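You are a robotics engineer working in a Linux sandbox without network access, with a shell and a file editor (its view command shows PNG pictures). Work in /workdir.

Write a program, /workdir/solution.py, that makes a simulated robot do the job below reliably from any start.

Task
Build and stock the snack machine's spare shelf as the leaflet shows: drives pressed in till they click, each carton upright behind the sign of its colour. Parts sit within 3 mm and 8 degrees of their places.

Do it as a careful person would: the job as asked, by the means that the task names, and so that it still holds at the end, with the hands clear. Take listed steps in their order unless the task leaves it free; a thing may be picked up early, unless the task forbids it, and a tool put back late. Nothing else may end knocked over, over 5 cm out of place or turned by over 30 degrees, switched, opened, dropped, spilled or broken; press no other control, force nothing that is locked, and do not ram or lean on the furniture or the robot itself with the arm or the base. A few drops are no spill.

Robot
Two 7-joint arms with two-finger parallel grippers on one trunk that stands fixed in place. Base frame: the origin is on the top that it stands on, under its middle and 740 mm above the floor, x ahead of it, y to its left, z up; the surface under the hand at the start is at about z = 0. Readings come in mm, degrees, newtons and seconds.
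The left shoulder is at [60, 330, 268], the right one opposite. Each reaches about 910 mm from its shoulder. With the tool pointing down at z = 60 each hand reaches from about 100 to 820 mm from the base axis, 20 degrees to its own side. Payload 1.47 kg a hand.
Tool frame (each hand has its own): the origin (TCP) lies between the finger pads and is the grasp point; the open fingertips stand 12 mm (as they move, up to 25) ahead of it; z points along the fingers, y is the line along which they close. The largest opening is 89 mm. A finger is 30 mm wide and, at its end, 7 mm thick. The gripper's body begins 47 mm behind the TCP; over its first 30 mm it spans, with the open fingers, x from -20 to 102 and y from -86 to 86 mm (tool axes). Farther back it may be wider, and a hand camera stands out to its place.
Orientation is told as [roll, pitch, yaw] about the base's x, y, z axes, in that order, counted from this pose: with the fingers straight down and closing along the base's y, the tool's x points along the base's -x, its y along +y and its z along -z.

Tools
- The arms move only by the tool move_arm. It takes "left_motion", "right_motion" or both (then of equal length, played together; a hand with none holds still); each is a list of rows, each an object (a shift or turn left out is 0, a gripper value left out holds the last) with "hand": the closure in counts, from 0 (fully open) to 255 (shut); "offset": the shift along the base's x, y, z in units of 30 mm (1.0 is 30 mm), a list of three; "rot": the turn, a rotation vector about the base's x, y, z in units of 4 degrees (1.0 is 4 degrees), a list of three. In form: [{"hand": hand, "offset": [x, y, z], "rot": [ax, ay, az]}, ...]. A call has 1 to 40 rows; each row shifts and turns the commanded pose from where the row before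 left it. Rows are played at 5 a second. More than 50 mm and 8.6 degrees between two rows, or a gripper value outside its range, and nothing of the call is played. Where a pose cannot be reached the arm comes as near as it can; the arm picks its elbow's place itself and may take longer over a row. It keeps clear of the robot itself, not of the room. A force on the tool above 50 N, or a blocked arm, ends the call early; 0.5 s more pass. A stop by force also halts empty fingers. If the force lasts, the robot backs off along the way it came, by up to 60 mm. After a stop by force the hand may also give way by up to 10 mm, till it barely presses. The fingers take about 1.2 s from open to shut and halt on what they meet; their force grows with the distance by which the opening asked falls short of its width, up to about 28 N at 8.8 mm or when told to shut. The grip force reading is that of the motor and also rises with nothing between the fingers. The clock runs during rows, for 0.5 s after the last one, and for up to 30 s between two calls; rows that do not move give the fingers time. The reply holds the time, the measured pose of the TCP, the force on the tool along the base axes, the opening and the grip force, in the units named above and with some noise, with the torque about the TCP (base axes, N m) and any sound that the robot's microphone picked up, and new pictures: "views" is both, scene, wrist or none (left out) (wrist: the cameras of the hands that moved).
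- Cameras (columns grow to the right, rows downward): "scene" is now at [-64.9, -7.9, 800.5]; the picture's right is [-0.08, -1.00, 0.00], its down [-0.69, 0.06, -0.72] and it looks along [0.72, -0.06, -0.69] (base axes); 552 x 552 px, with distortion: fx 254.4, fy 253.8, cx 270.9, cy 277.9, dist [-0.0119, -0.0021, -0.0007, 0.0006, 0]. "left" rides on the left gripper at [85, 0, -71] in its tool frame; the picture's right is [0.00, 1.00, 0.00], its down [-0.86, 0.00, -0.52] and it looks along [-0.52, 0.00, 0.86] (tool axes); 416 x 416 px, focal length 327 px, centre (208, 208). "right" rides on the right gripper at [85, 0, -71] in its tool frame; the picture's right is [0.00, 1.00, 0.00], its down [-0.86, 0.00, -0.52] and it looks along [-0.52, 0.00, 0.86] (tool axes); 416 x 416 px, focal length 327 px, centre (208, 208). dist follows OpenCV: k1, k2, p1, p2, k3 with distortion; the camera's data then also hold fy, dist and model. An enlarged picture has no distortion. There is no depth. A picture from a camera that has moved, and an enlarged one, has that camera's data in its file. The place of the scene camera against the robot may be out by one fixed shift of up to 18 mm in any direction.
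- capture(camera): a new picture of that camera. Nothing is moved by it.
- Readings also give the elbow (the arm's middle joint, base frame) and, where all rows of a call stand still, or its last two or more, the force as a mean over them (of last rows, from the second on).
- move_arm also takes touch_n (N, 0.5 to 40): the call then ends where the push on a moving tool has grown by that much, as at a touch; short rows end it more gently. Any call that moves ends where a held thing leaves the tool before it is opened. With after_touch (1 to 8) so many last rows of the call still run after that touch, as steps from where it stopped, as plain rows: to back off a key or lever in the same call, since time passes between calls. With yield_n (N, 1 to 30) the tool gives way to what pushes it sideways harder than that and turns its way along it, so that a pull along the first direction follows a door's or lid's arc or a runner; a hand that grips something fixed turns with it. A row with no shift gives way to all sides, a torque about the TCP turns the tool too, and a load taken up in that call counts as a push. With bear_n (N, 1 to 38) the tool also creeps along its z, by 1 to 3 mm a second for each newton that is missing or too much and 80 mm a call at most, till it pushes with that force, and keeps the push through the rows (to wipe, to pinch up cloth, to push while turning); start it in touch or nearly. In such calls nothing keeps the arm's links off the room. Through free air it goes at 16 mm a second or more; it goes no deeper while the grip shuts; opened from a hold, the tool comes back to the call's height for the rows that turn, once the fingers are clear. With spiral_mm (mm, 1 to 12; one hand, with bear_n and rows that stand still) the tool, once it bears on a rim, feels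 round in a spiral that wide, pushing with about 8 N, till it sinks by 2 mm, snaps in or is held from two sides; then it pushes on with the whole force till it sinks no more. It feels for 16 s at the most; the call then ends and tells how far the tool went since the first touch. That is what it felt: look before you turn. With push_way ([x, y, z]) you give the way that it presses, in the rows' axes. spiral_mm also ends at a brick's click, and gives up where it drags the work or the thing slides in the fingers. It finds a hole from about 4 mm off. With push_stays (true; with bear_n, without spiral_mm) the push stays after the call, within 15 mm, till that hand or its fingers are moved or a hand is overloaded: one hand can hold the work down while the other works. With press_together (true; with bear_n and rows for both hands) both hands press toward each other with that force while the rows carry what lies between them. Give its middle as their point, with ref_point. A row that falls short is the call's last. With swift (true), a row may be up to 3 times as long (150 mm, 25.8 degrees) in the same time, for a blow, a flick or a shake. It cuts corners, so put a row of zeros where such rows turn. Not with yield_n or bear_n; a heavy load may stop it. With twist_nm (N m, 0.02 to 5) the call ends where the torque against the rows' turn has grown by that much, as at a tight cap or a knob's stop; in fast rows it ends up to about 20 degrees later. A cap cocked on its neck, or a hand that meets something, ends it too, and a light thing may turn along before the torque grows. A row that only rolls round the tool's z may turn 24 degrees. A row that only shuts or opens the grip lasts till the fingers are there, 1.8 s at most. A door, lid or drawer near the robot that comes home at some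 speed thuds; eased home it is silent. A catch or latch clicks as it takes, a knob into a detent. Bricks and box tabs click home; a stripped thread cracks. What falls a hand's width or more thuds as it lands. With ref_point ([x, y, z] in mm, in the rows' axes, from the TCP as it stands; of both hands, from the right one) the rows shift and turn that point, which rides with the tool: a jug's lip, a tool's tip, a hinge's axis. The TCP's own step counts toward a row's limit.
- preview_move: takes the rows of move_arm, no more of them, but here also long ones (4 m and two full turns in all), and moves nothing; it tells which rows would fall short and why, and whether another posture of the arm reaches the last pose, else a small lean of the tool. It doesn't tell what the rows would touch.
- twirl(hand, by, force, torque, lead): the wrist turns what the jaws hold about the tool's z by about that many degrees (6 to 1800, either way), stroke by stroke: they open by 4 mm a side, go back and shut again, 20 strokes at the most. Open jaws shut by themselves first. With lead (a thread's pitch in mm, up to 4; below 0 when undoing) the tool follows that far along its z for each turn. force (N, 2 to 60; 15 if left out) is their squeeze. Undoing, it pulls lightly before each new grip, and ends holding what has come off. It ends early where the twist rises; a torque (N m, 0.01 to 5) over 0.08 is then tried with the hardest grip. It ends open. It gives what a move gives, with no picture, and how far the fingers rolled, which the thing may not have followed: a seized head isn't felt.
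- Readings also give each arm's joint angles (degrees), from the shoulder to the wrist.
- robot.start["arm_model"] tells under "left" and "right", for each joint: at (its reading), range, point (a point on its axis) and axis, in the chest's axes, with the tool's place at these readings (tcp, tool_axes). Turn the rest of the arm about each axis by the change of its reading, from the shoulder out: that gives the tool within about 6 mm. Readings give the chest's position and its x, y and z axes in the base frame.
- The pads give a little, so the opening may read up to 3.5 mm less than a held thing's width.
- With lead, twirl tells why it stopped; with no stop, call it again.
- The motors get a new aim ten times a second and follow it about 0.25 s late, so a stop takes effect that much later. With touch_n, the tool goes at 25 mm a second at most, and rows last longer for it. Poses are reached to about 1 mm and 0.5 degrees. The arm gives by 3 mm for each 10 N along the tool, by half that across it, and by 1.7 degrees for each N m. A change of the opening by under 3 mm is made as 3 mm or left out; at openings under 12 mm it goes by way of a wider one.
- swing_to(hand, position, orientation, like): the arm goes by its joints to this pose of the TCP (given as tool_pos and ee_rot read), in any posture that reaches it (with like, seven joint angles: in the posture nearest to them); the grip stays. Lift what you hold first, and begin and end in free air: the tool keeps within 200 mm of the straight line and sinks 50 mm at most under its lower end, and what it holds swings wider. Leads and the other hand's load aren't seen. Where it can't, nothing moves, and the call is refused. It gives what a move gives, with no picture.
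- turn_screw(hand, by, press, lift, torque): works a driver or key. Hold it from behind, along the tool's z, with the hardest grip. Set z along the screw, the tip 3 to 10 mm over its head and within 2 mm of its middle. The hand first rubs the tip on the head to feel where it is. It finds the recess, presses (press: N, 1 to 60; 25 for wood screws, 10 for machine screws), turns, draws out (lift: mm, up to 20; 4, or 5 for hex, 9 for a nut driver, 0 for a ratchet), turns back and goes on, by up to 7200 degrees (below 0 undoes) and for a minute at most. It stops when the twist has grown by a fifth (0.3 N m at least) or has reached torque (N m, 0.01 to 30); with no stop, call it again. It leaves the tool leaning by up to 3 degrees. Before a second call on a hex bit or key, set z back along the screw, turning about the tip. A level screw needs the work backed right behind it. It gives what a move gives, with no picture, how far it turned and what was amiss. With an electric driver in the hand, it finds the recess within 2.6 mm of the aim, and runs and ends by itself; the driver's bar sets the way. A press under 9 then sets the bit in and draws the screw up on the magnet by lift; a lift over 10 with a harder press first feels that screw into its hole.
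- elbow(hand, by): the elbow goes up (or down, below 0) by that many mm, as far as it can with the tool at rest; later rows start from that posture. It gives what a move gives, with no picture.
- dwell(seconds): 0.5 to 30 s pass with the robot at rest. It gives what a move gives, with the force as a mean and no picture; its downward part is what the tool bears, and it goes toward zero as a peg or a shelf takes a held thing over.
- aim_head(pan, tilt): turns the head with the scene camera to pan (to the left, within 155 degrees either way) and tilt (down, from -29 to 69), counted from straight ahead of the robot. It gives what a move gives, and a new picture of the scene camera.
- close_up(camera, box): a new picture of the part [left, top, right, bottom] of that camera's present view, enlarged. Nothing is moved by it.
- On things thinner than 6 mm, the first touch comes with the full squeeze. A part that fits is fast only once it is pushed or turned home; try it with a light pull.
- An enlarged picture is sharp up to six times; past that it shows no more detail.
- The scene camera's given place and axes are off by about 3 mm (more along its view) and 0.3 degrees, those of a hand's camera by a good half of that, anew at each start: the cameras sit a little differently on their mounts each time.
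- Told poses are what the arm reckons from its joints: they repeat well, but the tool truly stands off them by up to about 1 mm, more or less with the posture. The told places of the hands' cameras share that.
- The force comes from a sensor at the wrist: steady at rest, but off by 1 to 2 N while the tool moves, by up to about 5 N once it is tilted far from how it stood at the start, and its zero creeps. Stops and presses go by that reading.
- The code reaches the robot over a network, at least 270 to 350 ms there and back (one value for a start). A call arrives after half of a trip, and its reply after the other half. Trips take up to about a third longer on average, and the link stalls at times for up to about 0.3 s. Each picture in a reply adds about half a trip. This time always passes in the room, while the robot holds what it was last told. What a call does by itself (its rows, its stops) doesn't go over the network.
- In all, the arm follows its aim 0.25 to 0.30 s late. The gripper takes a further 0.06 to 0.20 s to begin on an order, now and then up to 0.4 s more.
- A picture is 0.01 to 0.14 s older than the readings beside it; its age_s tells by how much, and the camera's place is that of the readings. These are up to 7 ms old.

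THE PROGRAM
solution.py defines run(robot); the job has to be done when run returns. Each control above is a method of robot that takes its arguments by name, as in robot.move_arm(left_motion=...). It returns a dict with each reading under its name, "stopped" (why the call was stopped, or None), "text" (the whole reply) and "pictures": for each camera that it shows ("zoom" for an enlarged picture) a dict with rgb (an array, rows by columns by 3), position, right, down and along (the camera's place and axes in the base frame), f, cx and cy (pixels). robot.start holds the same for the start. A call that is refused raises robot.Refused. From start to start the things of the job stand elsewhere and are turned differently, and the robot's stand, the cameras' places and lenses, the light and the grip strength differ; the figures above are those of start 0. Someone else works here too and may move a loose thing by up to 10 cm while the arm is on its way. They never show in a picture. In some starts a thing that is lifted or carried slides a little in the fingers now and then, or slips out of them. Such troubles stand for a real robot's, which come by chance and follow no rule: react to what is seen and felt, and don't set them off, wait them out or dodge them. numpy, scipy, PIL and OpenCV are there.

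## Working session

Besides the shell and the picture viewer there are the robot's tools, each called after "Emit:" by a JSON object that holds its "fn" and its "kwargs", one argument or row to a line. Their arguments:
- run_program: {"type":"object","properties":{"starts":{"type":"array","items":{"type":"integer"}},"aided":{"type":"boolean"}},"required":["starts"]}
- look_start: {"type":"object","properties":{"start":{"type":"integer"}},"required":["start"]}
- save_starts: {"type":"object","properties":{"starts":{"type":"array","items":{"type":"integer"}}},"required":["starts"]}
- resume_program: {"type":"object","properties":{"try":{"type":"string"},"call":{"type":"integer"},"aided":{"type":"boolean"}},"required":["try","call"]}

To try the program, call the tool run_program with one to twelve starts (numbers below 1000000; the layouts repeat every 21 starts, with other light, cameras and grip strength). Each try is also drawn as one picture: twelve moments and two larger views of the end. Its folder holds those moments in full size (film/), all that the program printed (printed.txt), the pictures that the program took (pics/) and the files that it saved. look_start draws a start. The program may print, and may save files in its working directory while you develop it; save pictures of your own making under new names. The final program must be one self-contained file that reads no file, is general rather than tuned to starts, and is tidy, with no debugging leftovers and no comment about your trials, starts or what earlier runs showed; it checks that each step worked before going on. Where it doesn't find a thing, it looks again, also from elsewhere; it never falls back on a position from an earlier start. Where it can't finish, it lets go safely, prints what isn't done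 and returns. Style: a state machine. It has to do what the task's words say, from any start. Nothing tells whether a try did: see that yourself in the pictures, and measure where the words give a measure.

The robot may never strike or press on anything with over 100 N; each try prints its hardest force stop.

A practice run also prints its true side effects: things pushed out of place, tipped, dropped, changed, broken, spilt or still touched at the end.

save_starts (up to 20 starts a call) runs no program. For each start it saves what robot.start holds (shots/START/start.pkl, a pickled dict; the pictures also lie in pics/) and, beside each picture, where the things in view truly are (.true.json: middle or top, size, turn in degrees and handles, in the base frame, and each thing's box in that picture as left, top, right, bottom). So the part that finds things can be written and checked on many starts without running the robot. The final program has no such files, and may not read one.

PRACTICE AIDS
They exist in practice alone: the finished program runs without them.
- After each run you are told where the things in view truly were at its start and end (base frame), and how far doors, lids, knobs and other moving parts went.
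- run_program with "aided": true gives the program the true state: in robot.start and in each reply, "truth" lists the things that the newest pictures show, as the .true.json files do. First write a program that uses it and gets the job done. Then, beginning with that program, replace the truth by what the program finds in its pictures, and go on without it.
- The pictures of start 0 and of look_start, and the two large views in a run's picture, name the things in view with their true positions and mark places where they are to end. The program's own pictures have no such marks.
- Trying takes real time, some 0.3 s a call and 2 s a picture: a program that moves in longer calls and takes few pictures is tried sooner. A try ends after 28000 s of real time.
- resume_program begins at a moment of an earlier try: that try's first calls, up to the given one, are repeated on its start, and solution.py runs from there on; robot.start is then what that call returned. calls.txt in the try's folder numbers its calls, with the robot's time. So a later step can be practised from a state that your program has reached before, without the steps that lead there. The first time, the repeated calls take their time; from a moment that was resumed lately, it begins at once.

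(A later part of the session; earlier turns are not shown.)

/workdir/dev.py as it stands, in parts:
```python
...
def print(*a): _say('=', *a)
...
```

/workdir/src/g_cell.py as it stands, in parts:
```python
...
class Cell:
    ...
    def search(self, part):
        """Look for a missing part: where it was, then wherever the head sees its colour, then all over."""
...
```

Emit:
{"fn": "run_program", "kwargs": {
  "starts": [1,4,6,8,9,10,12,13,15,16,17,18],
  "aided": true
}}

```text
start 1: the program ran to its end; ended at 1209 s after 522 calls; force stops 0; side effects: none; picture: runs/013_start1/film.png
truly, at the start (base frame, mm): snack shelf deck middle [502.0, 7.0, 10.0], turned 9.0 degrees; lane divider middle [420.0, -365.0, 32.0], turned 90.0 degrees; lane divider middle [420.0, -305.0, 32.0], turned 90.0 degrees; lane divider middle [420.0, -245.0, 32.0], turned 90.0 degrees; lane divider middle [420.0, -185.0, 32.0], turned 90.0 degrees; front guard middle [540.0, -275.0, 25.0], turned 90.0 degrees; blue lane sign middle [600.0, -190.0, 22.0], turned 90.0 degrees; red lane sign middle [600.0, -360.0, 22.0], turned 90.0 degrees; green lane sign middle [600.0, -275.0, 22.0], turned 90.0 degrees; orange snack pusher middle [460.0, 248.0, 39.0], turned -115.0 degrees; blue snack carton middle [395.0, 420.0, 56.0], turned 90.0 degrees; orange snack pusher middle [504.0, 335.0, 39.0], turned 90.0 degrees; red snack carton middle [395.0, 250.0, 56.0], turned 90.0 degrees; orange snack pusher middle [506.0, 421.0, 39.0], turned -53.0 degrees; green snack carton middle [395.0, 335.0, 56.0], turned 90.0 degrees; lane drive middle [590.0, 250.0, 28.0], turned 90.0 degrees
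truly, at the end (base frame, mm): 
[1209 #522] = the shelf is built and stocked {'SURVEY': 1, 'GRASP': 21, 'INSERT': 18, 'LOST': 3, 'SEARCH': 6, 'HAND_OVER': 3}

start 4: the program ran to its end; ended at 1392 s after 533 calls; force stops 0; side effects: none; picture: runs/013_start4/film.png
truly, at the start (base frame, mm): snack shelf deck middle [487.0, -59.0, 10.0], turned 20.0 degrees; lane divider middle [420.0, -465.0, 32.0], turned 90.0 degrees; lane divider middle [420.0, -405.0, 32.0], turned 90.0 degrees; lane divider middle [420.0, -345.0, 32.0], turned 90.0 degrees; lane divider middle [420.0, -285.0, 32.0], turned 90.0 degrees; front guard middle [540.0, -375.0, 25.0], turned 90.0 degrees; blue lane sign middle [600.0, -290.0, 22.0], turned 90.0 degrees; red lane sign middle [600.0, -460.0, 22.0], turned 90.0 degrees; green lane sign middle [600.0, -375.0, 22.0], turned 90.0 degrees; orange snack pusher middle [504.0, 150.0, 39.0], turned 90.0 degrees; blue snack carton middle [395.0, 320.0, 56.0], turned 90.0 degrees; orange snack pusher middle [504.0, 235.0, 39.0], turned 90.0 degrees; red snack carton middle [395.0, 150.0, 56.0], turned 90.0 degrees; orange snack pusher middle [475.0, 356.0, 39.0], turned -160.0 degrees; green snack carton middle [395.0, 235.0, 56.0], turned 90.0 degrees; lane drive middle [599.0, 167.0, 23.0], turned -9.0 degrees
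truly, at the end (base frame, mm): snack shelf deck middle [487.0, -59.0, 10.0], turned 20.0 degrees; lane divider middle [363.0, -90.0, 31.0], turned -160.0 degrees; lane divider middle [523.0, -32.0, 31.0], turned -160.0 degrees; lane divider middle [602.0, -3.0, 31.0], turned 20.0 degrees; lane divider middle [443.0, -61.0, 31.0], turned 20.0 degrees; front guard middle [535.0, -344.0, 33.0], turned 82.0 degrees; blue lane sign middle [527.0, -220.0, 2.0], turned 169.0 degrees; red lane sign middle [517.0, -141.0, 21.0], turned -160.0 degrees; green lane sign middle [597.0, -113.0, 21.0], turned -160.0 degrees; orange snack pusher middle [567.0, -32.0, 38.0], turned 20.0 degrees; blue snack carton middle [419.0, -125.0, 55.0], turned -160.0 degrees; orange snack pusher middle [408.0, -90.0, 38.0], turned 20.0 degrees; red snack carton middle [395.0, 150.0, 56.0], turned 90.0 degrees; orange snack pusher middle [488.0, -62.0, 38.0], turned 20.0 degrees; green snack carton middle [395.0, 235.0, 56.0], turned 90.0 degrees; lane drive middle [545.0, 30.0, 27.0], turned 20.0 degrees
[1391 #533] = not done: guard is not in its place; blue sign is not in its place; red carton is not in its place; green carton is not in its place {'SURVEY': 1, 'GRASP': 21, 'LOST': 5, 'SEARCH': 14, 'INSERT': 16, 'PRESS_HOME': 1}

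start 6: the program ran to its end; ended at 1449 s after 608 calls; force stops 0; side effects: none; picture: runs/013_start6/film.png
truly, at the start (base frame, mm): snack shelf deck middle [471.0, 27.0, 10.0], turned 0.0 degrees; lane divider middle [420.0, -365.0, 32.0], turned 90.0 degrees; lane divider middle [420.0, -305.0, 32.0], turned 90.0 degrees; lane divider middle [420.0, -245.0, 32.0], turned 90.0 degrees; lane divider middle [420.0, -185.0, 32.0], turned 90.0 degrees; front guard middle [540.0, -275.0, 25.0], turned 90.0 degrees; blue lane sign middle [600.0, -190.0, 22.0], turned 90.0 degrees; red lane sign middle [600.0, -360.0, 22.0], turned 90.0 degrees; green lane sign middle [600.0, -275.0, 22.0], turned 90.0 degrees; orange snack pusher middle [464.0, 276.0, 39.0], turned 176.0 degrees; blue snack carton middle [385.0, 407.0, 56.0], turned 90.0 degrees; orange snack pusher middle [437.0, 449.0, 39.0], turned 82.0 degrees; red snack carton middle [385.0, 237.0, 56.0], turned 90.0 degrees; orange snack pusher middle [467.0, 345.0, 39.0], turned -69.0 degrees; green snack carton middle [385.0, 322.0, 56.0], turned 90.0 degrees; lane drive middle [580.0, 236.0, 28.0], turned 90.0 degrees
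truly, at the end (base frame, mm): snack shelf deck middle [471.0, 27.0, 10.0], turned 0.0 degrees; lane divider middle [514.0, 40.0, 31.0], turned 0.0 degrees; lane divider middle [343.0, 40.0, 31.0], turned 0.0 degrees; lane divider middle [428.0, 40.0, 31.0], turned -179.0 degrees; lane divider middle [445.0, -106.0, 9.0], turned -90.0 degrees; front guard middle [479.0, -62.0, 34.0], turned 171.0 degrees; blue lane sign middle [567.0, -181.0, 22.0], turned 81.0 degrees; red lane sign middle [600.0, -360.0, 22.0], turned 90.0 degrees; green lane sign middle [600.0, -275.0, 22.0], turned 90.0 degrees; orange snack pusher middle [556.0, 24.0, 38.0], turned 0.0 degrees; blue snack carton middle [385.0, -14.0, 55.0], turned -180.0 degrees; orange snack pusher middle [471.0, 24.0, 38.0], turned 0.0 degrees; red snack carton middle [471.0, -13.0, 55.0], turned -179.0 degrees; orange snack pusher middle [386.0, 24.0, 38.0], turned 0.0 degrees; green snack carton middle [557.0, -13.0, 55.0], turned 1.0 degrees; lane drive middle [555.0, 91.0, 27.0], turned 0.0 degrees
[1449 #608] = not done: divider is not in its place; guard is not in its place; red sign is not in its place; green sign is not in its place; blue sign is not in its place {'SURVEY': 1, 'GRASP': 21, 'INSERT': 14, 'LOST': 7, 'SEARCH': 17}

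start 8: the program ran to its end; ended at 2296 s after 868 calls; force stops 0; side effects: none; picture: runs/013_start8/film.png
truly, at the start (base frame, mm): snack shelf deck middle [483.0, -34.0, 10.0], turned -3.0 degrees; lane divider middle [420.0, -415.0, 32.0], turned 90.0 degrees; lane divider middle [420.0, -355.0, 32.0], turned 90.0 degrees; lane divider middle [420.0, -295.0, 32.0], turned 90.0 degrees; lane divider middle [420.0, -235.0, 32.0], turned 90.0 degrees; front guard middle [540.0, -325.0, 25.0], turned 90.0 degrees; blue lane sign middle [600.0, -240.0, 22.0], turned 90.0 degrees; red lane sign middle [600.0, -410.0, 22.0], turned 90.0 degrees; green lane sign middle [600.0, -325.0, 22.0], turned 90.0 degrees; orange snack pusher middle [457.0, 177.0, 39.0], turned 32.0 degrees; blue snack carton middle [395.0, 370.0, 56.0], turned 90.0 degrees; orange snack pusher middle [505.0, 285.0, 39.0], turned 90.0 degrees; red snack carton middle [395.0, 200.0, 56.0], turned 90.0 degrees; orange snack pusher middle [462.0, 412.0, 39.0], turned -120.0 degrees; green snack carton middle [395.0, 285.0, 56.0], turned 90.0 degrees; lane drive middle [575.0, 217.0, 23.0], turned -169.0 degrees
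truly, at the end (base frame, mm): snack shelf deck middle [483.0, -34.0, 10.0], turned -3.0 degrees; lane divider middle [441.0, -18.0, 31.0], turned 177.0 degrees; lane divider middle [548.0, -57.0, 29.0], turned 170.0 degrees; lane divider middle [470.0, -117.0, 19.0], turned 87.0 degrees; lane divider middle [356.0, -14.0, 31.0], turned 177.0 degrees; front guard middle [540.0, -325.0, 25.0], turned 90.0 degrees; blue lane sign middle [394.0, -117.0, 21.0], turned -3.0 degrees; red lane sign middle [600.0, -410.0, 22.0], turned 90.0 degrees; green lane sign middle [519.0, -39.0, 19.0], turned 88.0 degrees; orange snack pusher middle [398.0, -32.0, 38.0], turned -2.0 degrees; blue snack carton middle [396.0, -69.0, 55.0], turned -3.0 degrees; orange snack pusher middle [577.0, -90.0, 38.0], turned -3.0 degrees; red snack carton middle [395.0, 200.0, 56.0], turned 90.0 degrees; orange snack pusher middle [482.0, -35.0, 38.0], turned -2.0 degrees; green snack carton middle [396.0, 285.0, 56.0], turned 90.0 degrees; lane drive middle [401.0, 34.0, 27.0], turned -3.0 degrees
[2296 #868] = not done: pusher is not in its place; divider is not in its place; divider is not in its place; guard is not in its place; red sign is not in its place; green sign is not in its place; red carton is not in its place; green carton is not in its place {'SURVEY': 1, 'GRASP': 27, 'INSERT': 24, 'SEARCH': 37, 'LOST': 8, 'PUT_BACK': 3, 'HAND_OVER': 1}

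start 9: the program ran to its end; ended at 1786 s after 649 calls; force stops 0; side effects: none; picture: runs/013_start9/film.png
truly, at the start (base frame, mm): snack shelf deck middle [489.0, -113.0, 10.0], turned -2.0 degrees; lane divider middle [420.0, -465.0, 32.0], turned 90.0 degrees; lane divider middle [420.0, -405.0, 32.0], turned 90.0 degrees; lane divider middle [420.0, -345.0, 32.0], turned 90.0 degrees; lane divider middle [420.0, -285.0, 32.0], turned 90.0 degrees; front guard middle [540.0, -375.0, 25.0], turned 90.0 degrees; blue lane sign middle [600.0, -290.0, 22.0], turned 90.0 degrees; red lane sign middle [600.0, -460.0, 22.0], turned 90.0 degrees; green lane sign middle [600.0, -375.0, 22.0], turned 90.0 degrees; orange snack pusher middle [509.0, 96.0, 39.0], turned -141.0 degrees; blue snack carton middle [395.0, 320.0, 56.0], turned 90.0 degrees; orange snack pusher middle [505.0, 235.0, 39.0], turned 90.0 degrees; red snack carton middle [395.0, 150.0, 56.0], turned 90.0 degrees; orange snack pusher middle [448.0, 323.0, 39.0], turned -83.0 degrees; green snack carton middle [395.0, 235.0, 56.0], turned 90.0 degrees; lane drive middle [604.0, 141.0, 23.0], turned -19.0 degrees
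truly, at the end (base frame, mm): snack shelf deck middle [489.0, -113.0, 10.0], turned -2.0 degrees; lane divider middle [421.0, -417.0, 17.0], turned 90.0 degrees; lane divider middle [532.0, -101.0, 31.0], turned 178.0 degrees; lane divider middle [420.0, -346.0, 32.0], turned 90.0 degrees; lane divider middle [362.0, -94.0, 31.0], turned -2.0 degrees; front guard middle [504.0, -201.0, 19.0], turned 155.0 degrees; blue lane sign middle [401.0, -197.0, 21.0], turned -3.0 degrees; red lane sign middle [600.0, -460.0, 22.0], turned 90.0 degrees; green lane sign middle [600.0, -375.0, 22.0], turned 90.0 degrees; orange snack pusher middle [404.0, -112.0, 38.0], turned -2.0 degrees; blue snack carton middle [395.0, 320.0, 56.0], turned 90.0 degrees; orange snack pusher middle [583.0, 52.0, 19.0], turned -19.0 degrees; red snack carton middle [395.0, 150.0, 56.0], turned 90.0 degrees; orange snack pusher middle [574.0, -120.0, 38.0], turned -3.0 degrees; green snack carton middle [395.0, 235.0, 56.0], turned 90.0 degrees; lane drive middle [491.0, -49.0, 27.0], turned 178.0 degrees
[1785 #649] = not done: pusher is not in its place; divider is not in its place; divider is not in its place; guard is not in its place; red sign is not in its place; green sign is not in its place; red carton is not in its place; green carton is not in its place; blue carton is not in its place {'SURVEY': 1, 'GRASP': 18, 'INSERT': 12, 'LOST': 5, 'SEARCH': 33, 'PUT_BACK': 1}

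start 10: the program ran to its end; ended at 1807 s after 770 calls; force stops 0; side effects: none; picture: runs/013_start10/film.png
truly, at the start (base frame, mm): snack shelf deck middle [458.0, 25.0, 10.0], turned 94.0 degrees; lane divider middle [420.0, -365.0, 32.0], turned 90.0 degrees; lane divider middle [420.0, -305.0, 32.0], turned 90.0 degrees; lane divider middle [420.0, -245.0, 32.0], turned 90.0 degrees; lane divider middle [420.0, -185.0, 32.0], turned 90.0 degrees; front guard middle [540.0, -275.0, 25.0], turned 90.0 degrees; blue lane sign middle [600.0, -190.0, 22.0], turned 90.0 degrees; red lane sign middle [600.0, -360.0, 22.0], turned 90.0 degrees; green lane sign middle [600.0, -275.0, 22.0], turned 90.0 degrees; orange snack pusher middle [519.0, 218.0, 39.0], turned 16.0 degrees; blue snack carton middle [395.0, 420.0, 56.0], turned 90.0 degrees; orange snack pusher middle [505.0, 335.0, 39.0], turned 90.0 degrees; red snack carton middle [395.0, 250.0, 56.0], turned 90.0 degrees; orange snack pusher middle [505.0, 420.0, 39.0], turned 90.0 degrees; green snack carton middle [395.0, 335.0, 56.0], turned 90.0 degrees; lane drive middle [590.0, 250.0, 28.0], turned 90.0 degrees
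truly, at the end (base frame, mm): snack shelf deck middle [458.0, 25.0, 10.0], turned 94.0 degrees; lane divider middle [399.0, -217.0, 14.0], turned 90.0 degrees; lane divider middle [448.0, -18.0, 31.0], turned -86.0 degrees; lane divider middle [441.0, 66.0, 31.0], turned -86.0 degrees; lane divider middle [454.0, -103.0, 31.0], turned 94.0 degrees; front guard middle [521.0, 30.0, 24.0], turned 94.0 degrees; blue lane sign middle [550.0, -53.0, 21.0], turned 94.0 degrees; red lane sign middle [545.0, 31.0, 21.0], turned -86.0 degrees; green lane sign middle [600.0, -275.0, 22.0], turned 90.0 degrees; orange snack pusher middle [460.0, 25.0, 38.0], turned 94.0 degrees; blue snack carton middle [503.0, -57.0, 55.0], turned -86.0 degrees; orange snack pusher middle [455.0, 110.0, 38.0], turned 94.0 degrees; red snack carton middle [497.0, 27.0, 55.0], turned -86.0 degrees; orange snack pusher middle [466.0, -60.0, 38.0], turned 94.0 degrees; green snack carton middle [491.0, 112.0, 55.0], turned 94.0 degrees; lane drive middle [388.0, 105.0, 27.0], turned 94.0 degrees
[1807 #770] = not done: divider is not in its place; green sign is not in its place {'SURVEY': 1, 'GRASP': 26, 'INSERT': 21, 'LOST': 6, 'SEARCH': 37, 'HAND_OVER': 1}

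start 12: the program ran to its end; ended at 1877 s after 887 calls; force stops 0; side effects: none; picture: runs/013_start12/film.png
truly, at the start (base frame, mm): snack shelf deck middle [532.0, 13.0, 10.0], turned 5.0 degrees; lane divider middle [420.0, -365.0, 32.0], turned 90.0 degrees; lane divider middle [420.0, -305.0, 32.0], turned 90.0 degrees; lane divider middle [420.0, -245.0, 32.0], turned 90.0 degrees; lane divider middle [420.0, -185.0, 32.0], turned 90.0 degrees; front guard middle [540.0, -275.0, 25.0], turned 90.0 degrees; blue lane sign middle [600.0, -190.0, 22.0], turned 90.0 degrees; red lane sign middle [600.0, -360.0, 22.0], turned 90.0 degrees; green lane sign middle [600.0, -275.0, 22.0], turned 90.0 degrees; orange snack pusher middle [523.0, 235.0, 39.0], turned 147.0 degrees; blue snack carton middle [395.0, 420.0, 56.0], turned 90.0 degrees; orange snack pusher middle [463.0, 374.0, 39.0], turned 58.0 degrees; red snack carton middle [395.0, 250.0, 56.0], turned 90.0 degrees; orange snack pusher middle [453.0, 519.0, 20.0], turned -158.0 degrees; green snack carton middle [395.0, 335.0, 56.0], turned 90.0 degrees; lane drive middle [590.0, 250.0, 28.0], turned 90.0 degrees
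truly, at the end (base frame, mm): snack shelf deck middle [532.0, 14.0, 10.0], turned 5.0 degrees; lane divider middle [574.0, 30.0, 31.0], turned 5.0 degrees; lane divider middle [419.0, -301.0, 32.0], turned 90.0 degrees; lane divider middle [488.0, 24.0, 31.0], turned -175.0 degrees; lane divider middle [404.0, 17.0, 31.0], turned -175.0 degrees; front guard middle [538.0, -49.0, 24.0], turned -175.0 degrees; blue lane sign middle [454.0, -81.0, 21.0], turned -175.0 degrees; red lane sign middle [539.0, -73.0, 21.0], turned -175.0 degrees; green lane sign middle [624.0, -67.0, 21.0], turned -175.0 degrees; orange snack pusher middle [533.0, 12.0, 38.0], turned 4.0 degrees; blue snack carton middle [449.0, -33.0, 55.0], turned -176.0 degrees; orange snack pusher middle [617.0, 18.0, 38.0], turned 4.0 degrees; red snack carton middle [412.0, 258.0, 23.0], turned 60.0 degrees; orange snack pusher middle [499.0, 351.0, 39.0], turned -67.0 degrees; green snack carton middle [619.0, -19.0, 55.0], turned -175.0 degrees; lane drive middle [612.0, 85.0, 27.0], turned -175.0 degrees
 self.cell.call("move_arm", **{f"{self.side}_motion": rows}, **options)
  File "solution.py", line 2052, in _c
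    r = _call(self, name, **k); _n[0] += 1; _n[1] += len(r.get('pictures') or {})
  File "solution.py", line 1390, in call
    reply = getattr(self.robot, name)(**arguments)
           ~~~~~~~~~~~~^^
Refused: row 1 steps farther than a row can; nothing moved

[1877 #886] = CRASH Traceback (most recent call last):
  File "solution.py", line 2123, in _run
    t = time.process_time(); nxt = getattr(self, state.name.lower())(); c = self.carry; extra = ''; seen[state.name] += 1
                                   ~~~~~~~~~~~~~~~~~~~~~~~~~~~~~~~~~^^
  File "solution.py", line 1777, in search
    if not self.cell.search(self.part) and not self.again((self.part, "search"), 1):
           ~~~~~~~~~~~~~~~~^^^^^^^^^^^
  File "solution.py", line 1689, in search
    self.refresh(self.look_round(point, distance, yaw))
                 ~~~~~~~~~~~~~~~^^^^^^^^^^^^^^^^^^^^^^
  File "solution.py", line 1467, in look_round
    views = [self.look_at(arm, point, distance, arm.sign * yaw, 8) for yaw in (first_yaw, first_yaw + 90)]
             ~~~~~~~~~~~~^^^^^^^^^^^^^^^^^^^^^^^^^^^^^^^^^^^^^^^^^
  File "solution.py", line 1460, in look_at
    self.travel(arm, pose, None if arm.held else WIDEST)
    ~~~~~~~~~~~^^^^^^^^^^^^^^^^^^^^^^^^^^^^^^^^^^^^^^^^^
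  File "solution.py", line 2071, in _t
    return _travel(self, arm, goal, opening, stay_up)
  File "solution.py", line 1436, in travel
    reply = arm.follow(poses or [goal], opening)
  File "solution.py", line 2078, in _f
    r = _follow(self, poses, opening, **k)
  File "solution.py", line 1037, in follow
    reply = self.cell.call("move_arm", **{f"{self.side}_motion": rows}, **options)
  File "solution.py", line 2052, in _c
    r = _call(self, name, **k); _n[0] += 1; _n[1] += len(r.get('pictures') or {})
  File "solution.py", line 1390, in call
    reply = getattr(self.robot, name)(**arguments)
           ~~~~~~~~~~~~^^
Refused: row 1 steps farther than a row can; nothing moved
 {'SURVEY': 1, 'GRASP': 31, 'SEARCH': 16, 'INSERT': 53, 'PRESS_HOME': 2, 'LOST': 5, 'PUT_BACK': 7, 'HAND_OVER': 1}

start 13: the program ran to its end; ended at 2055 s after 845 calls; force stops 0; side effects: none; picture: runs/013_start13/film.png
truly, at the start (base frame, mm): snack shelf deck middle [439.0, -75.0, 10.0], turned 87.0 degrees; lane divider middle [420.0, -465.0, 32.0], turned 90.0 degrees; lane divider middle [420.0, -405.0, 32.0], turned 90.0 degrees; lane divider middle [420.0, -345.0, 32.0], turned 90.0 degrees; lane divider middle [420.0, -285.0, 32.0], turned 90.0 degrees; front guard middle [540.0, -375.0, 25.0], turned 90.0 degrees; blue lane sign middle [600.0, -290.0, 22.0], turned 90.0 degrees; red lane sign middle [600.0, -460.0, 22.0], turned 90.0 degrees; green lane sign middle [600.0, -375.0, 22.0], turned 90.0 degrees; orange snack pusher middle [619.0, 10.0, 31.0], turned 17.0 degrees; blue snack carton middle [395.0, 320.0, 56.0], turned 90.0 degrees; orange snack pusher middle [503.0, 308.0, 39.0], turned 125.0 degrees; red snack carton middle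 [395.0, 150.0, 56.0], turned 90.0 degrees; orange snack pusher middle [657.0, 250.0, 36.0], turned -119.0 degrees; green snack carton middle [395.0, 235.0, 56.0], turned 90.0 degrees; lane drive middle [607.0, 167.0, 23.0], turned -1.0 degrees
truly, at the end (base frame, mm): snack shelf deck middle [439.0, -75.0, 10.0], turned 87.0 degrees; lane divider middle [418.0, -202.0, 31.0], turned 87.0 degrees; lane divider middle [429.0, -32.0, 31.0], turned 87.0 degrees; lane divider middle [423.0, -115.0, 30.0], turned 87.0 degrees; lane divider middle [420.0, -234.0, 9.0], turned -90.0 degrees; front guard middle [526.0, 12.0, 28.0], turned -96.0 degrees; blue lane sign middle [522.0, -166.0, 21.0], turned -94.0 degrees; red lane sign middle [528.0, -81.0, 21.0], turned -93.0 degrees; green lane sign middle [533.0, 4.0, 21.0], turned -93.0 degrees; orange snack pusher middle [436.0, -161.0, 38.0], turned 83.0 degrees; blue snack carton middle [475.0, -167.0, 55.0], turned 87.0 degrees; orange snack pusher middle [441.0, -75.0, 38.0], turned 88.0 degrees; red snack carton middle [479.0, -76.0, 55.0], turned 87.0 degrees; orange snack pusher middle [447.0, 9.0, 38.0], turned 86.0 degrees; green snack carton middle [484.0, 8.0, 55.0], turned -93.0 degrees; lane drive middle [375.0, -72.0, 27.0], turned -93.0 degrees
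[2055 #845] = not done: divider is not in its place; divider is not in its place {'SURVEY': 1, 'GRASP': 29, 'INSERT': 21, 'LOST': 7, 'SEARCH': 18, 'PUT_BACK': 1, 'HAND_OVER': 1}

start 15: the program ran to its end; ended at 550 s after 246 calls; force stops 0; side effects: none; picture: runs/013_start15/film.png
truly, at the start (base frame, mm): snack shelf deck middle [501.0, 171.0, 10.0], turned 4.0 degrees; lane divider middle [420.0, -265.0, 32.0], turned 90.0 degrees; lane divider middle [420.0, -205.0, 32.0], turned 90.0 degrees; lane divider middle [420.0, -145.0, 32.0], turned 90.0 degrees; lane divider middle [420.0, -85.0, 32.0], turned 90.0 degrees; front guard middle [540.0, -175.0, 25.0], turned 90.0 degrees; blue lane sign middle [600.0, -90.0, 22.0], turned 90.0 degrees; red lane sign middle [600.0, -260.0, 22.0], turned 90.0 degrees; green lane sign middle [600.0, -175.0, 22.0], turned 90.0 degrees; orange snack pusher middle [519.0, 355.0, 39.0], turned -76.0 degrees; blue snack carton middle [377.0, 524.0, 56.0], turned 87.0 degrees; orange snack pusher middle [502.0, 489.0, 39.0], turned 42.0 degrees; red snack carton middle [395.0, 350.0, 56.0], turned 90.0 degrees; orange snack pusher middle [509.0, 593.0, 35.0], turned -39.0 degrees; green snack carton middle [388.0, 442.0, 56.0], turned 10.0 degrees; lane drive middle [590.0, 350.0, 28.0], turned 90.0 degrees
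truly, at the end (base frame, mm): snack shelf deck middle [501.0, 171.0, 10.0], turned 4.0 degrees; lane divider middle [373.0, 175.0, 31.0], turned 5.0 degrees; lane divider middle [458.0, 181.0, 31.0], turned -176.0 degrees; lane divider middle [420.0, -145.0, 32.0], turned 90.0 degrees; lane divider middle [420.0, -85.0, 32.0], turned 90.0 degrees; front guard middle [540.0, -175.0, 25.0], turned 90.0 degrees; blue lane sign middle [600.0, -90.0, 22.0], turned 90.0 degrees; red lane sign middle [600.0, -260.0, 22.0], turned 90.0 degrees; green lane sign middle [600.0, -175.0, 22.0], turned 90.0 degrees; orange snack pusher middle [502.0, 168.0, 38.0], turned 4.0 degrees; orange snack pusher middle [417.0, 162.0, 38.0], turned 5.0 degrees; red snack carton middle [395.0, 350.0, 56.0], turned 90.0 degrees; orange snack pusher middle [586.0, 174.0, 38.0], turned 4.0 degrees; green snack carton middle [388.0, 442.0, 56.0], turned 10.0 degrees; lane drive middle [581.0, 241.0, 27.0], turned 5.0 degrees; lane drive middle [412.0, 228.0, 27.0], turned -176.0 degrees
ng, **k)
  File "solution.py", line 1037, in follow
    reply = self.cell.call("move_arm", **{f"{self.side}_motion": rows}, **options)
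  File "solution.py", line 2052, in _c
    r = _call(self, name, **k); _n[0] += 1; _n[1] += len(r.get('pictures') or {})
  File "solution.py", line 1390, in call
    reply = getattr(self.robot, name)(**arguments)
           ~~~~~~~~~~~~^^
Refused: row 1 steps farther than a row can; nothing moved

[549 #245] = CRASH Traceback (most recent call last):
  File "solution.py", line 2123, in _run
    t = time.process_time(); nxt = getattr(self, state.name.lower())(); c = self.carry; extra = ''; seen[state.name] += 1
                                   ~~~~~~~~~~~~~~~~~~~~~~~~~~~~~~~~~^^
  File "solution.py", line 1865, in grasp
    touched = arm.follow(way + (straight(tool, tool @ frame(9 * Z), 1.5) if hold.skims else []), touch_n=4)["stopped"]
              ~~~~~~~~~~^^^^^^^^^^^^^^^^^^^^^^^^^^^^^^^^^^^^^^^^^^^^^^^^^^^^^^^^^^^^^^^^^^^^^^^^^^^^^^^^^^^
  File "solution.py", line 2078, in _f
    r = _follow(self, poses, opening, **k)
  File "solution.py", line 1037, in follow
    reply = self.cell.call("move_arm", **{f"{self.side}_motion": rows}, **options)
  File "solution.py", line 2052, in _c
    r = _call(self, name, **k); _n[0] += 1; _n[1] += len(r.get('pictures') or {})
  File "solution.py", line 1390, in call
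    reply = getattr(self.robot, name)(**arguments)
           ~~~~~~~~~~~~^^
Refused: row 1 steps farther than a row can; nothing moved
 {'SURVEY': 1, 'GRASP': 10, 'INSERT': 9, 'SEARCH': 1}

start 16: the program ran to its end; ended at 2430 s after 918 calls; force stops 0; side effects: none; picture: runs/013_start16/film.png
truly, at the start (base frame, mm): snack shelf deck middle [495.0, -71.0, 10.0], turned 85.0 degrees; lane divider middle [420.0, -465.0, 32.0], turned 90.0 degrees; lane divider middle [420.0, -405.0, 32.0], turned 90.0 degrees; lane divider middle [420.0, -345.0, 32.0], turned 90.0 degrees; lane divider middle [420.0, -285.0, 32.0], turned 90.0 degrees; front guard middle [540.0, -375.0, 25.0], turned 90.0 degrees; blue lane sign middle [600.0, -290.0, 22.0], turned 90.0 degrees; red lane sign middle [600.0, -460.0, 22.0], turned 90.0 degrees; green lane sign middle [600.0, -375.0, 22.0], turned 90.0 degrees; orange snack pusher middle [505.0, 150.0, 39.0], turned 90.0 degrees; blue snack carton middle [395.0, 320.0, 56.0], turned 90.0 degrees; orange snack pusher middle [505.0, 235.0, 39.0], turned 90.0 degrees; red snack carton middle [411.0, 147.0, 56.0], turned -160.0 degrees; orange snack pusher middle [475.0, 312.0, 39.0], turned -108.0 degrees; green snack carton middle [395.0, 235.0, 56.0], turned 90.0 degrees; lane drive middle [590.0, 150.0, 28.0], turned 90.0 degrees
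truly, at the end (base frame, mm): snack shelf deck middle [495.0, -71.0, 10.0], turned 85.0 degrees; lane divider middle [451.0, -289.0, 41.0], turned 177.0 degrees; lane divider middle [479.0, -112.0, 31.0], turned -95.0 degrees; lane divider middle [493.0, 57.0, 31.0], turned 85.0 degrees; lane divider middle [487.0, -27.0, 31.0], turned 85.0 degrees; front guard middle [514.0, -354.0, 19.0], turned 102.0 degrees; blue lane sign middle [576.0, -163.0, 21.0], turned -96.0 degrees; red lane sign middle [599.0, -460.0, 22.0], turned 89.0 degrees; green lane sign middle [598.0, -290.0, 18.0], turned 9.0 degrees; orange snack pusher middle [505.0, 14.0, 38.0], turned 85.0 degrees; blue snack carton middle [395.0, 320.0, 56.0], turned 90.0 degrees; orange snack pusher middle [522.0, 187.0, 27.0], turned -167.0 degrees; red snack carton middle [411.0, 147.0, 56.0], turned -160.0 degrees; orange snack pusher middle [498.0, -72.0, 38.0], turned 85.0 degrees; green snack carton middle [395.0, 235.0, 56.0], turned 90.0 degrees; lane drive middle [432.0, -66.0, 27.0], turned -95.0 degrees
[2429 #918] = DEV TIME LIMIT {'SURVEY': 1, 'GRASP': 15, 'INSERT': 9, 'LOST': 6, 'SEARCH': 21, 'HAND_OVER': 1}

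start 17: the program ran to its end; ended at 1505 s after 704 calls; force stops 0; side effects: none; picture: runs/013_start17/film.png
truly, at the start (base frame, mm): snack shelf deck middle [453.0, -64.0, 10.0], turned 90.0 degrees; lane divider middle [420.0, -465.0, 32.0], turned 90.0 degrees; lane divider middle [420.0, -405.0, 32.0], turned 90.0 degrees; lane divider middle [420.0, -345.0, 32.0], turned 90.0 degrees; lane divider middle [420.0, -285.0, 32.0], turned 90.0 degrees; front guard middle [540.0, -375.0, 25.0], turned 90.0 degrees; blue lane sign middle [600.0, -290.0, 22.0], turned 90.0 degrees; red lane sign middle [600.0, -460.0, 22.0], turned 90.0 degrees; green lane sign middle [600.0, -375.0, 22.0], turned 90.0 degrees; orange snack pusher middle [643.0, 43.0, 31.0], turned -131.0 degrees; blue snack carton middle [402.0, 310.0, 56.0], turned -13.0 degrees; orange snack pusher middle [464.0, 236.0, 39.0], turned 92.0 degrees; red snack carton middle [395.0, 150.0, 56.0], turned 90.0 degrees; orange snack pusher middle [497.0, 348.0, 39.0], turned 94.0 degrees; green snack carton middle [395.0, 235.0, 56.0], turned 90.0 degrees; lane drive middle [606.0, 137.0, 23.0], turned 152.0 degrees
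truly, at the end (base frame, mm): snack shelf deck middle [453.0, -64.0, 10.0], turned 90.0 degrees; lane divider middle [428.0, -224.0, 9.0], turned -90.0 degrees; lane divider middle [440.0, -107.0, 31.0], turned -91.0 degrees; lane divider middle [441.0, -21.0, 31.0], turned -90.0 degrees; lane divider middle [440.0, -192.0, 31.0], turned 90.0 degrees; front guard middle [516.0, -65.0, 24.0], turned 90.0 degrees; blue lane sign middle [541.0, -150.0, 21.0], turned -92.0 degrees; red lane sign middle [542.0, -65.0, 21.0], turned -91.0 degrees; green lane sign middle [542.0, 20.0, 21.0], turned -91.0 degrees; orange snack pusher middle [616.0, 6.0, 31.0], turned -81.0 degrees; blue snack carton middle [492.0, -149.0, 55.0], turned -90.0 degrees; orange snack pusher middle [457.0, 21.0, 38.0], turned 89.0 degrees; red snack carton middle [493.0, -64.0, 55.0], turned -90.0 degrees; orange snack pusher middle [456.0, -64.0, 38.0], turned 89.0 degrees; green snack carton middle [494.0, 21.0, 55.0], turned 90.0 degrees; lane drive middle [390.0, 21.0, 27.0], turned 90.0 degrees
[1504 #704] = not done: pusher is not in its place; divider is not in its place {'SURVEY': 1, 'GRASP': 29, 'INSERT': 16, 'PUT_BACK': 5, 'SEARCH': 15, 'LOST': 6, 'HAND_OVER': 1}

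start 18: the program ran to its end; ended at 996 s after 458 calls; force stops 0; side effects: none; picture: runs/013_start18/film.png
truly, at the start (base frame, mm): snack shelf deck middle [506.0, -93.0, 10.0], turned -7.0 degrees; lane divider middle [420.0, -465.0, 32.0], turned 90.0 degrees; lane divider middle [420.0, -405.0, 32.0], turned 90.0 degrees; lane divider middle [420.0, -345.0, 32.0], turned 90.0 degrees; lane divider middle [420.0, -285.0, 32.0], turned 90.0 degrees; front guard middle [540.0, -375.0, 25.0], turned 90.0 degrees; blue lane sign middle [600.0, -290.0, 22.0], turned 90.0 degrees; red lane sign middle [600.0, -460.0, 22.0], turned 90.0 degrees; green lane sign middle [600.0, -375.0, 22.0], turned 90.0 degrees; orange snack pusher middle [657.0, 185.0, 35.0], turned 46.0 degrees; blue snack carton middle [393.0, 293.0, 56.0], turned 88.0 degrees; orange snack pusher middle [477.0, 231.0, 39.0], turned 151.0 degrees; red snack carton middle [388.0, 123.0, 56.0], turned 88.0 degrees; orange snack pusher middle [495.0, 324.0, 39.0], turned 93.0 degrees; green snack carton middle [390.0, 208.0, 56.0], turned 88.0 degrees; lane drive middle [583.0, 117.0, 28.0], turned 88.0 degrees
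truly, at the end (base frame, mm): snack shelf deck middle [506.0, -93.0, 10.0], turned -7.0 degrees; lane divider middle [466.0, -74.0, 31.0], turned -7.0 degrees; lane divider middle [635.0, -94.0, 31.0], turned 173.0 degrees; lane divider middle [382.0, -65.0, 31.0], turned -7.0 degrees; lane divider middle [550.0, -85.0, 31.0], turned -7.0 degrees; front guard middle [499.0, -155.0, 24.0], turned 173.0 degrees; blue lane sign middle [555.0, -246.0, 14.0], turned 94.0 degrees; red lane sign middle [496.0, -180.0, 21.0], turned 174.0 degrees; green lane sign middle [577.0, -279.0, 18.0], turned 114.0 degrees; orange snack pusher middle [590.0, -104.0, 38.0], turned -7.0 degrees; blue snack carton middle [418.0, -123.0, 55.0], turned -7.0 degrees; orange snack pusher middle [422.0, -85.0, 38.0], turned -6.0 degrees; red snack carton middle [500.0, -132.0, 55.0], turned 174.0 degrees; orange snack pusher middle [506.0, -95.0, 38.0], turned -7.0 degrees; green snack carton middle [585.0, -140.0, 55.0], turned -6.0 degrees; lane drive middle [598.0, -39.0, 27.0], turned -7.0 degrees
[996 #458] = not done: green sign is not in its place; blue sign is not in its place {'SURVEY': 1, 'GRASP': 19, 'INSERT': 15, 'LOST': 4, 'SEARCH': 8, 'HAND_OVER': 1}
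```

```bash
cd /workdir && cat > ev.py <<'E'
import sys,re,glob
for f in sorted(glob.glob(f'runs/{sys.argv[1]}*/log.txt'),key=lambda f:int(re.search(r'start(\d+)',f)[1])):
    out=[]; cur=''
    for l in open(f):
        m=re.match(r'\[(\d+) #(\d+)\] +(.*)',l)
        if not m: continue
        t,s=m[1],m[3]; e=None
        if m2:=re.match(r'CHOOSE > APPROACH (.*?) \[.*to (\w+)',s):
            cur=m2[1].replace(' ','')[-7:]; 
            e='\x00'+cur+('' if m2[2]=='place' else '/'+m2[2])
        elif 'INJECTED' in s: e='inj'
        elif 'held thing left' in s and s.startswith('!'): e='SLIP'+t
        elif s.startswith('!') and 'snap' not in s and 'thud' not in s: e='STOP'+t
        elif 'pop' in s and s.startswith('!'): e='POP'+t
        elif s.startswith('APPROACH > CHOOSE'): e='noconf'+t
        elif s.startswith('GRASP > CHOOSE'): e='nograsp'+t
        elif s.startswith('GRASP > LOST'): e='liftlost'+t
        elif s.startswith('INSERT > ALIGN'): e='miss'
        elif re.match(r'(INSERT|ALIGN|HAND_OVER) > LOST',s): e=s.split()[0].lower()+'lost'+t
        elif '> PUT_BACK' in s: e='back'+t
        elif s.startswith('sits_right') and 'False' in s: e='sits?'+t
        elif s.startswith('SEARCH >'): e='S'
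        elif s.startswith('CHOOSE > CHOOSE'): e='noplan'
        elif s.startswith('SHORT') and 'stopped' not in s: e='short'+t
        elif 'is in its place' in s and 'not done' not in s: e='ok'
        elif s.startswith('SURVEY > SURVEY') or s.startswith('READ_LEAFLET > READ'): e='RESURVEY'
        elif 'PRESS_HOME >' in s: e='presshome'
        elif 'CRASH' in s or 'LIMIT' in s: e='CRASH'
        if e: out.append(e)
    txt=' '.join(out); txt=re.sub(r'\x00\w+ ok ?(?=\x00|$)','.',txt); txt=re.sub(r'(\w+ )\1+',lambda m:m[1].strip()+'*%d '%(len(m[0])//len(m[1])),txt).replace('\x00','| ')
    print(f.split('/')[1][4:],txt[:int(sys.argv[2]) if len(sys.argv)>2 else 420])
E
python ev.py 013
```

```text
start1 ..| drive/stage ....| divider inj S ..| divider inj S | divider/relay ok noplan S | divider/relay ok | guard inj S | guard/relay noconf786 S | guard/relay noconf807 | guard/relay short866 ok S ......
start4 | drive inj S | drive/stage .| drive/stage | drive ok presshome | drive/stage ...| pusher inj S .....| guard inj S | guard/relay noconf895 S noplan S noplan S noplan .| luesign inj S | eensign ok noplan S noplan S noplan | ecarton inj S | ecarton ok noplan S noplan S noplan*2 S noplan S noplan
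start6 .| drive SLIP156 inj S ..| pusher inj S ..| pusher noconf377 .| divider inj S ..| divider ok noplan S noplan S noplan | guard inj S noplan S | guard/relay noconf798 S noplan S noplan | luesign inj S*2 noplan S noplan S noplan*2 S noplan S noplan | dcarton inj S | ecarton inj S .| dcarton/stage .| ecarton/stage .
start8 .| drive/stage S .| drive/stage inj S | drive/stage .| pusher noconf356 S | pusher noconf372 S | pusher inj S .| pusher inj S ....| divider inj S noplan S noplan S | divider miss*5 back829 S | divider inj S noplan S | divider/relay back940 S noplan S noplan*2 | guard SLIP1003 liftlost1003 S | guard noconf1045 S noplan S noplan S noplan | eensign inj S noplan S noplan S noplan | luesign ok noplan S noplan S noplan | e
start9 .| drive/stage .| drive/stage | drive/stage | drive inj S | drive/stage back382 S | drive/stage .| pusher inj S | pusher noconf532 S*2 ...| divider inj S .| divider inj S noplan S | divider/relay noconf993 S | divider/relay noconf1020 S | divider/relay noconf1045 S | divider/relay noconf1071 | divider/relay noconf1076 S | divider/relay noconf1104 S | divider/relay noconf1129 S | divider/relay noconf1155 S | divider/r
start10 ...| pusher inj S | pusher nograsp282 S ..| pusher/stage ..| divider inj S .| divider ok noplan S noplan S noplan .| redsign noconf731 S | eensign noconf751 S | luesign miss ok | redsign noconf831 S | eensign noconf849 S | redsign noconf867 S | eensign noconf886 S | redsign inj S | eensign noconf939 S | eensign noconf957 S | eensign noconf975 S | eensign noconf993 S | eensign noconf1011 S | eensign noconf1030 S | een
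start12 | drive nograsp122 S | drive ok presshome | drive miss ok | drive ok presshome | pusher inj S ..| pusher/stage | pusher SLIP450 inj S | pusher miss*5 back532 S | pusher miss*5 back620 S | pusher miss*5 back715 S | pusher miss*5 back816 S | pusher miss*5 back918 S | pusher miss*5 back1013 S | pusher noconf1032 | divider inj S | divider inj ok .| divider SLIP1219 S noplan S noplan S noplan | divider/relay ok ....| dcar
start13 ..| drive/stage | drive inj S | drive/stage | drive/stage | drive SLIP402 alignlost403 S | drive noconf422 | drive ok S .| pusher noconf519 ..| divider inj S | divider inj S .| divider back888 S | divider noconf920 S .| divider/relay noconf1066 S noplan S noplan S noplan S noplan*2 S noplan | guard inj S | guard/relay noconf1374 | guard/relay ok ..| luesign short1602 short1603 ok | ncarton inj S | ecarton miss sits?1
start15 ..| drive/stage .| pusher nograsp285 S .....| divider short544 short545 short548 CRASH
start16 ....| pusher inj S*2 ..| divider inj S noplan S | divider/relay ok | divider inj S .| divider noconf865 S noplan S | divider/relay noconf1057 S | divider/relay noconf1159 S | divider/relay noconf1261 S | divider/relay noconf1361 S noplan short1506 S | divider/relay noconf1555 short1609 S | divider/relay noconf1656 S noplan | guard inj S noplan S | guard noconf1947 S noplan S noplan .| eensign inj S*2 | redsign SLIP23
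start17 ..| drive/stage ...| pusher short368 short369 short373 short374 short378 short379 short383 short386 short390 short391 back391 short392 S | pusher short431 short432 short436 short437 short440 short442 short445 short446 short450 short451 back451 S | pusher inj S | pusher short533 short534 short538 short539 short543 short544 short548 short549 short553 short554 back554 S | pusher short591 short592 short596 short597 short
start18 ...| pusher SLIP237 S .......| guard inj S | guard/relay ok .| luesign SLIP735 S | eensign inj S noplan S noplan S noplan*2 S noplan S noplan ..| ncarton ok sits?970 sits?982
```

```bash
cd /workdir && cat > lg.sh <<'E'
#!/bin/bash
# run, from time, to time, [grep -v], [width]
awk -v a=$2 -v b=$3 '{t=substr($1,2)+0; if(t>=a&&t<=b)print}' runs/$1/log.txt | grep -vE "${4:-zzzz}" | sed -E 's/ +/ /g; s/\[ /[/g; s/ cpu [0-9]$//' | cut -c1-${5:-190}
E
chmod +x lg.sh; ./lg.sh 013_start15 530 549 follow_deck 260; echo; ./lg.sh 013_start17 340 374 follow_deck 230; echo; ./lg.sh 013_start12 130 165 "follow_deck|sight"; ./lg.sh 013_start12 455 490 "follow_deck|confirm"; ./lg.sh 013_start10 731 731
```

```text
[531 #233] touch right at [457.6 181.3 51. ] short [0.2 -0.1 13.2] F [-0.5 0.1 0.5] T [0.0, -0.01, 0.02]
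[531 #233] INSERT > RELEASE off seat [0.2 -0.1 -0.8] F [-0.5 0.1 0.5]
[534 #235] RELEASE > CHECK
[535 #238] sits_right r74 divider True 0.98 off [0.1 -0.3 -0.4 -0. -0.3 0.1] | err [-0.1 0.5 -0.3] tilt 0 yaw -176.0
[535 #238] = divider is in its place
[535 #238] CHECK > CHOOSE
[535 #238] CHOOSE > APPROACH divider [419.5 -84.5 32. ] left to place [542.3 187.4 6.7] cost 0.8 w3 open 31/15 tilt 0/0 tcp [0. 0. 44.1]
[544 #240] SHORT left [-144.7 417.8 129.1 -26.6 9.7 136.9] [-70.1 -81.1 22.9 159. 45.2 104.2 82.8] [-0.6 0. -0.1] ['hardest press of base, trunk or arm so far: 34 N']
[545 #241] SHORT left [-144.7 417.8 129.1 -26.6 9.7 136.9] [-70.1 -81.1 22.9 159. 45.2 104.2 82.8] [-0.6 0. -0.1] ['hardest press of base, trunk or arm so far: 34 N']
[546 #243] confirm r75 divider True 0.89 [419.9 -83.8 32. ] moved [0.3 0.7 -0. -0.3 0. -0.3] | err [-0.1 1.2 0. ] tilt 0 yaw 90.0
[546 #243] APPROACH > GRASP
[548 #244] SHORT left [-145.1 416.9 -0. -26.5 10.1 137.1] [-70.1 -81.1 22.9 159. 45.2 104.2 82.8] [-0.6 0.1 -0.1] ['hardest press of base, trunk or arm so far: 34 N']
[549 #245] = CRASH Traceback (most recent call last):

[342 #152] touch left at [473.4 -82.9 65. ] short [0.5 -0.5 13.9] F [-0.6 0. 1.2] T [0.09, -0.02, 0.0]
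[342 #152] INSERT > RELEASE off seat [0.5 -0.5 -0.1] F [-0.6 0. 1.2]
[346 #154] RELEASE > CHECK
[347 #156] sits_right r48 pusher True 1.0 off [0.1 -0.5 -0. -0.1 -0.2 -0.5] | err [-0.3 0.5 -0.3] tilt 0 yaw 89.0
[347 #156] = pusher is in its place
[347 #156] CHECK > CHOOSE
[347 #156] CHOOSE > APPROACH pusher [642.7 42.8 31.1] left to place [454.8 -149.4 6.6] cost 1.2 w5 open 21/17 tilt 0/0 tcp [19.2 -17.6 58.5]
[354 #159] confirm r49 pusher True 1.0 [642.8 43.1 31.1] moved [0.1 0.3 -0. 0. -0. -0.1] | err [-0. -0.2 0.1] tilt 0 yaw -131.0
[354 #159] APPROACH > GRASP
[364 #163] GRASP > CARRY_OVER width 4.7 F [-0.9 -0.3 -0.4] grip 26.5
[368 #164] SHORT left [33.3 38.6 2.4 -0.3 -0.1 30.2] [175.3 -69.2 -93.3 82. -69. 89.5 16.6] [-0.5 -0.3 -0.1] []
[369 #165] SHORT left [32. 38.1 1.4 -0.3 -0.1 29.3] [175.4 -69.2 -93.3 82.1 -69. 89.4 15.8] [-0.4 0.1 -0.2] []
[369 #165] CARRY_OVER > ALIGN width 4.7 F [-0.4 0.1 -0.2] grip 26.0
[370 #167] sight_load r51 0.99 n2 grip [0.5 -0.1 0. -0.3 -0.6 0. ] deck [453.3 -64.2] 89.51 | err [-0.3 -0.7 -0.6] tilt 0 yaw 119.0
[373 #168] SHORT left [32.1 36.4 1.1 0.3 0.3 27.8] [175.6 -69.2 -93.3 81.8 -69. 89.6 14.3] [-0.4 0. -0.4] []
[374 #169] SHORT left [30.2 34.9 57.7 0.2 0.3 26.1] [175.5 -70.9 -92.1 82.4 -70.9 90.1 13.4] [-0.3 -0.2 0. ] []

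[134 #47] confirm r15 drive True 0.97 [589.8 335.8 27.5] moved [0. 0.9 -0.5 0. -0. 0.2] | none near
[134 #47] APPROACH > GRASP
[144 #51] GRASP > CARRY_OVER width 30.0 F [0.2 0.1 -0.9] grip 27.7
[148 #52] CARRY_OVER > ALIGN width 30.0 F [0.1 -0.2 -0.7] grip 27.7
[154 #58] ALIGN > INSERT
[159 #60] touch left at [526.1 76.8 46.1] short [-0.1 0. 15.2] F [-0.3 0.3 0.7] T [0.02, -0.02, -0.01]
[159 #60] INSERT > PRESS off seat [-0.1 0. 1.2] F [-0.3 0.3 0.7]
[162 #61] touch left at [526.5 76.8 46.1] short [0.4 0. 32. ] F [-0.8 0.4 1.5] T [0.04, 0.03, -0.01]
[162 #61] PRESS > RELEASE off seat [0.3 0. 1.2] F [-0.8 0.4 1.5]
[165 #63] RELEASE > CHECK
[464 #210] refresh r59 found pusher [502.5 347.7 39.1] | missing 
[464 #210] SEARCH > CHOOSE
[464 #210] CHOOSE > APPROACH pusher [502.5 347.7 39.1] left to place [446.7 -3.6 6.7] cost 1.2 w5 open 21/17 tilt 0/0 tcp [-19.2 -17.6 58.5]
[468 #213] APPROACH > GRASP
[477 #217] GRASP > CARRY_OVER width 4.8 F [-0.1 0.4 -0.7] grip 26.5
[480 #218] CARRY_OVER > ALIGN width 4.8 F [-0.1 0.3 -0.6] grip 25.9
[482 #220] sight_load r65 0.99 n2 grip [2.2 -0. -1.1 0.2 -1.3 0.1] deck [533. 6.7] 4.75 | err [1.2 0.6 -0.4] tilt 0 yaw 4.0
[488 #224] sight_load r67 0.99 n2 grip [1.1 -0.2 -0.1 0.2 -0.2 0.2] deck [533. 6.4] 4.72 | err [0.3 0.2 -1.3] tilt 1 yaw 5.0
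[488 #224] ALIGN > INSERT
[731 #322] confirm r103 red sign False 0.05 [600.6 -360.5 22. ] moved [-1.7 0.1 -0.1 -0. -11.9 0.2] | err [-0.5 -0.6 -0. ] tilt 0 yaw 90.0
[731 #322] APPROACH > CHOOSE
[731 #322] CHOOSE > SEARCH
```

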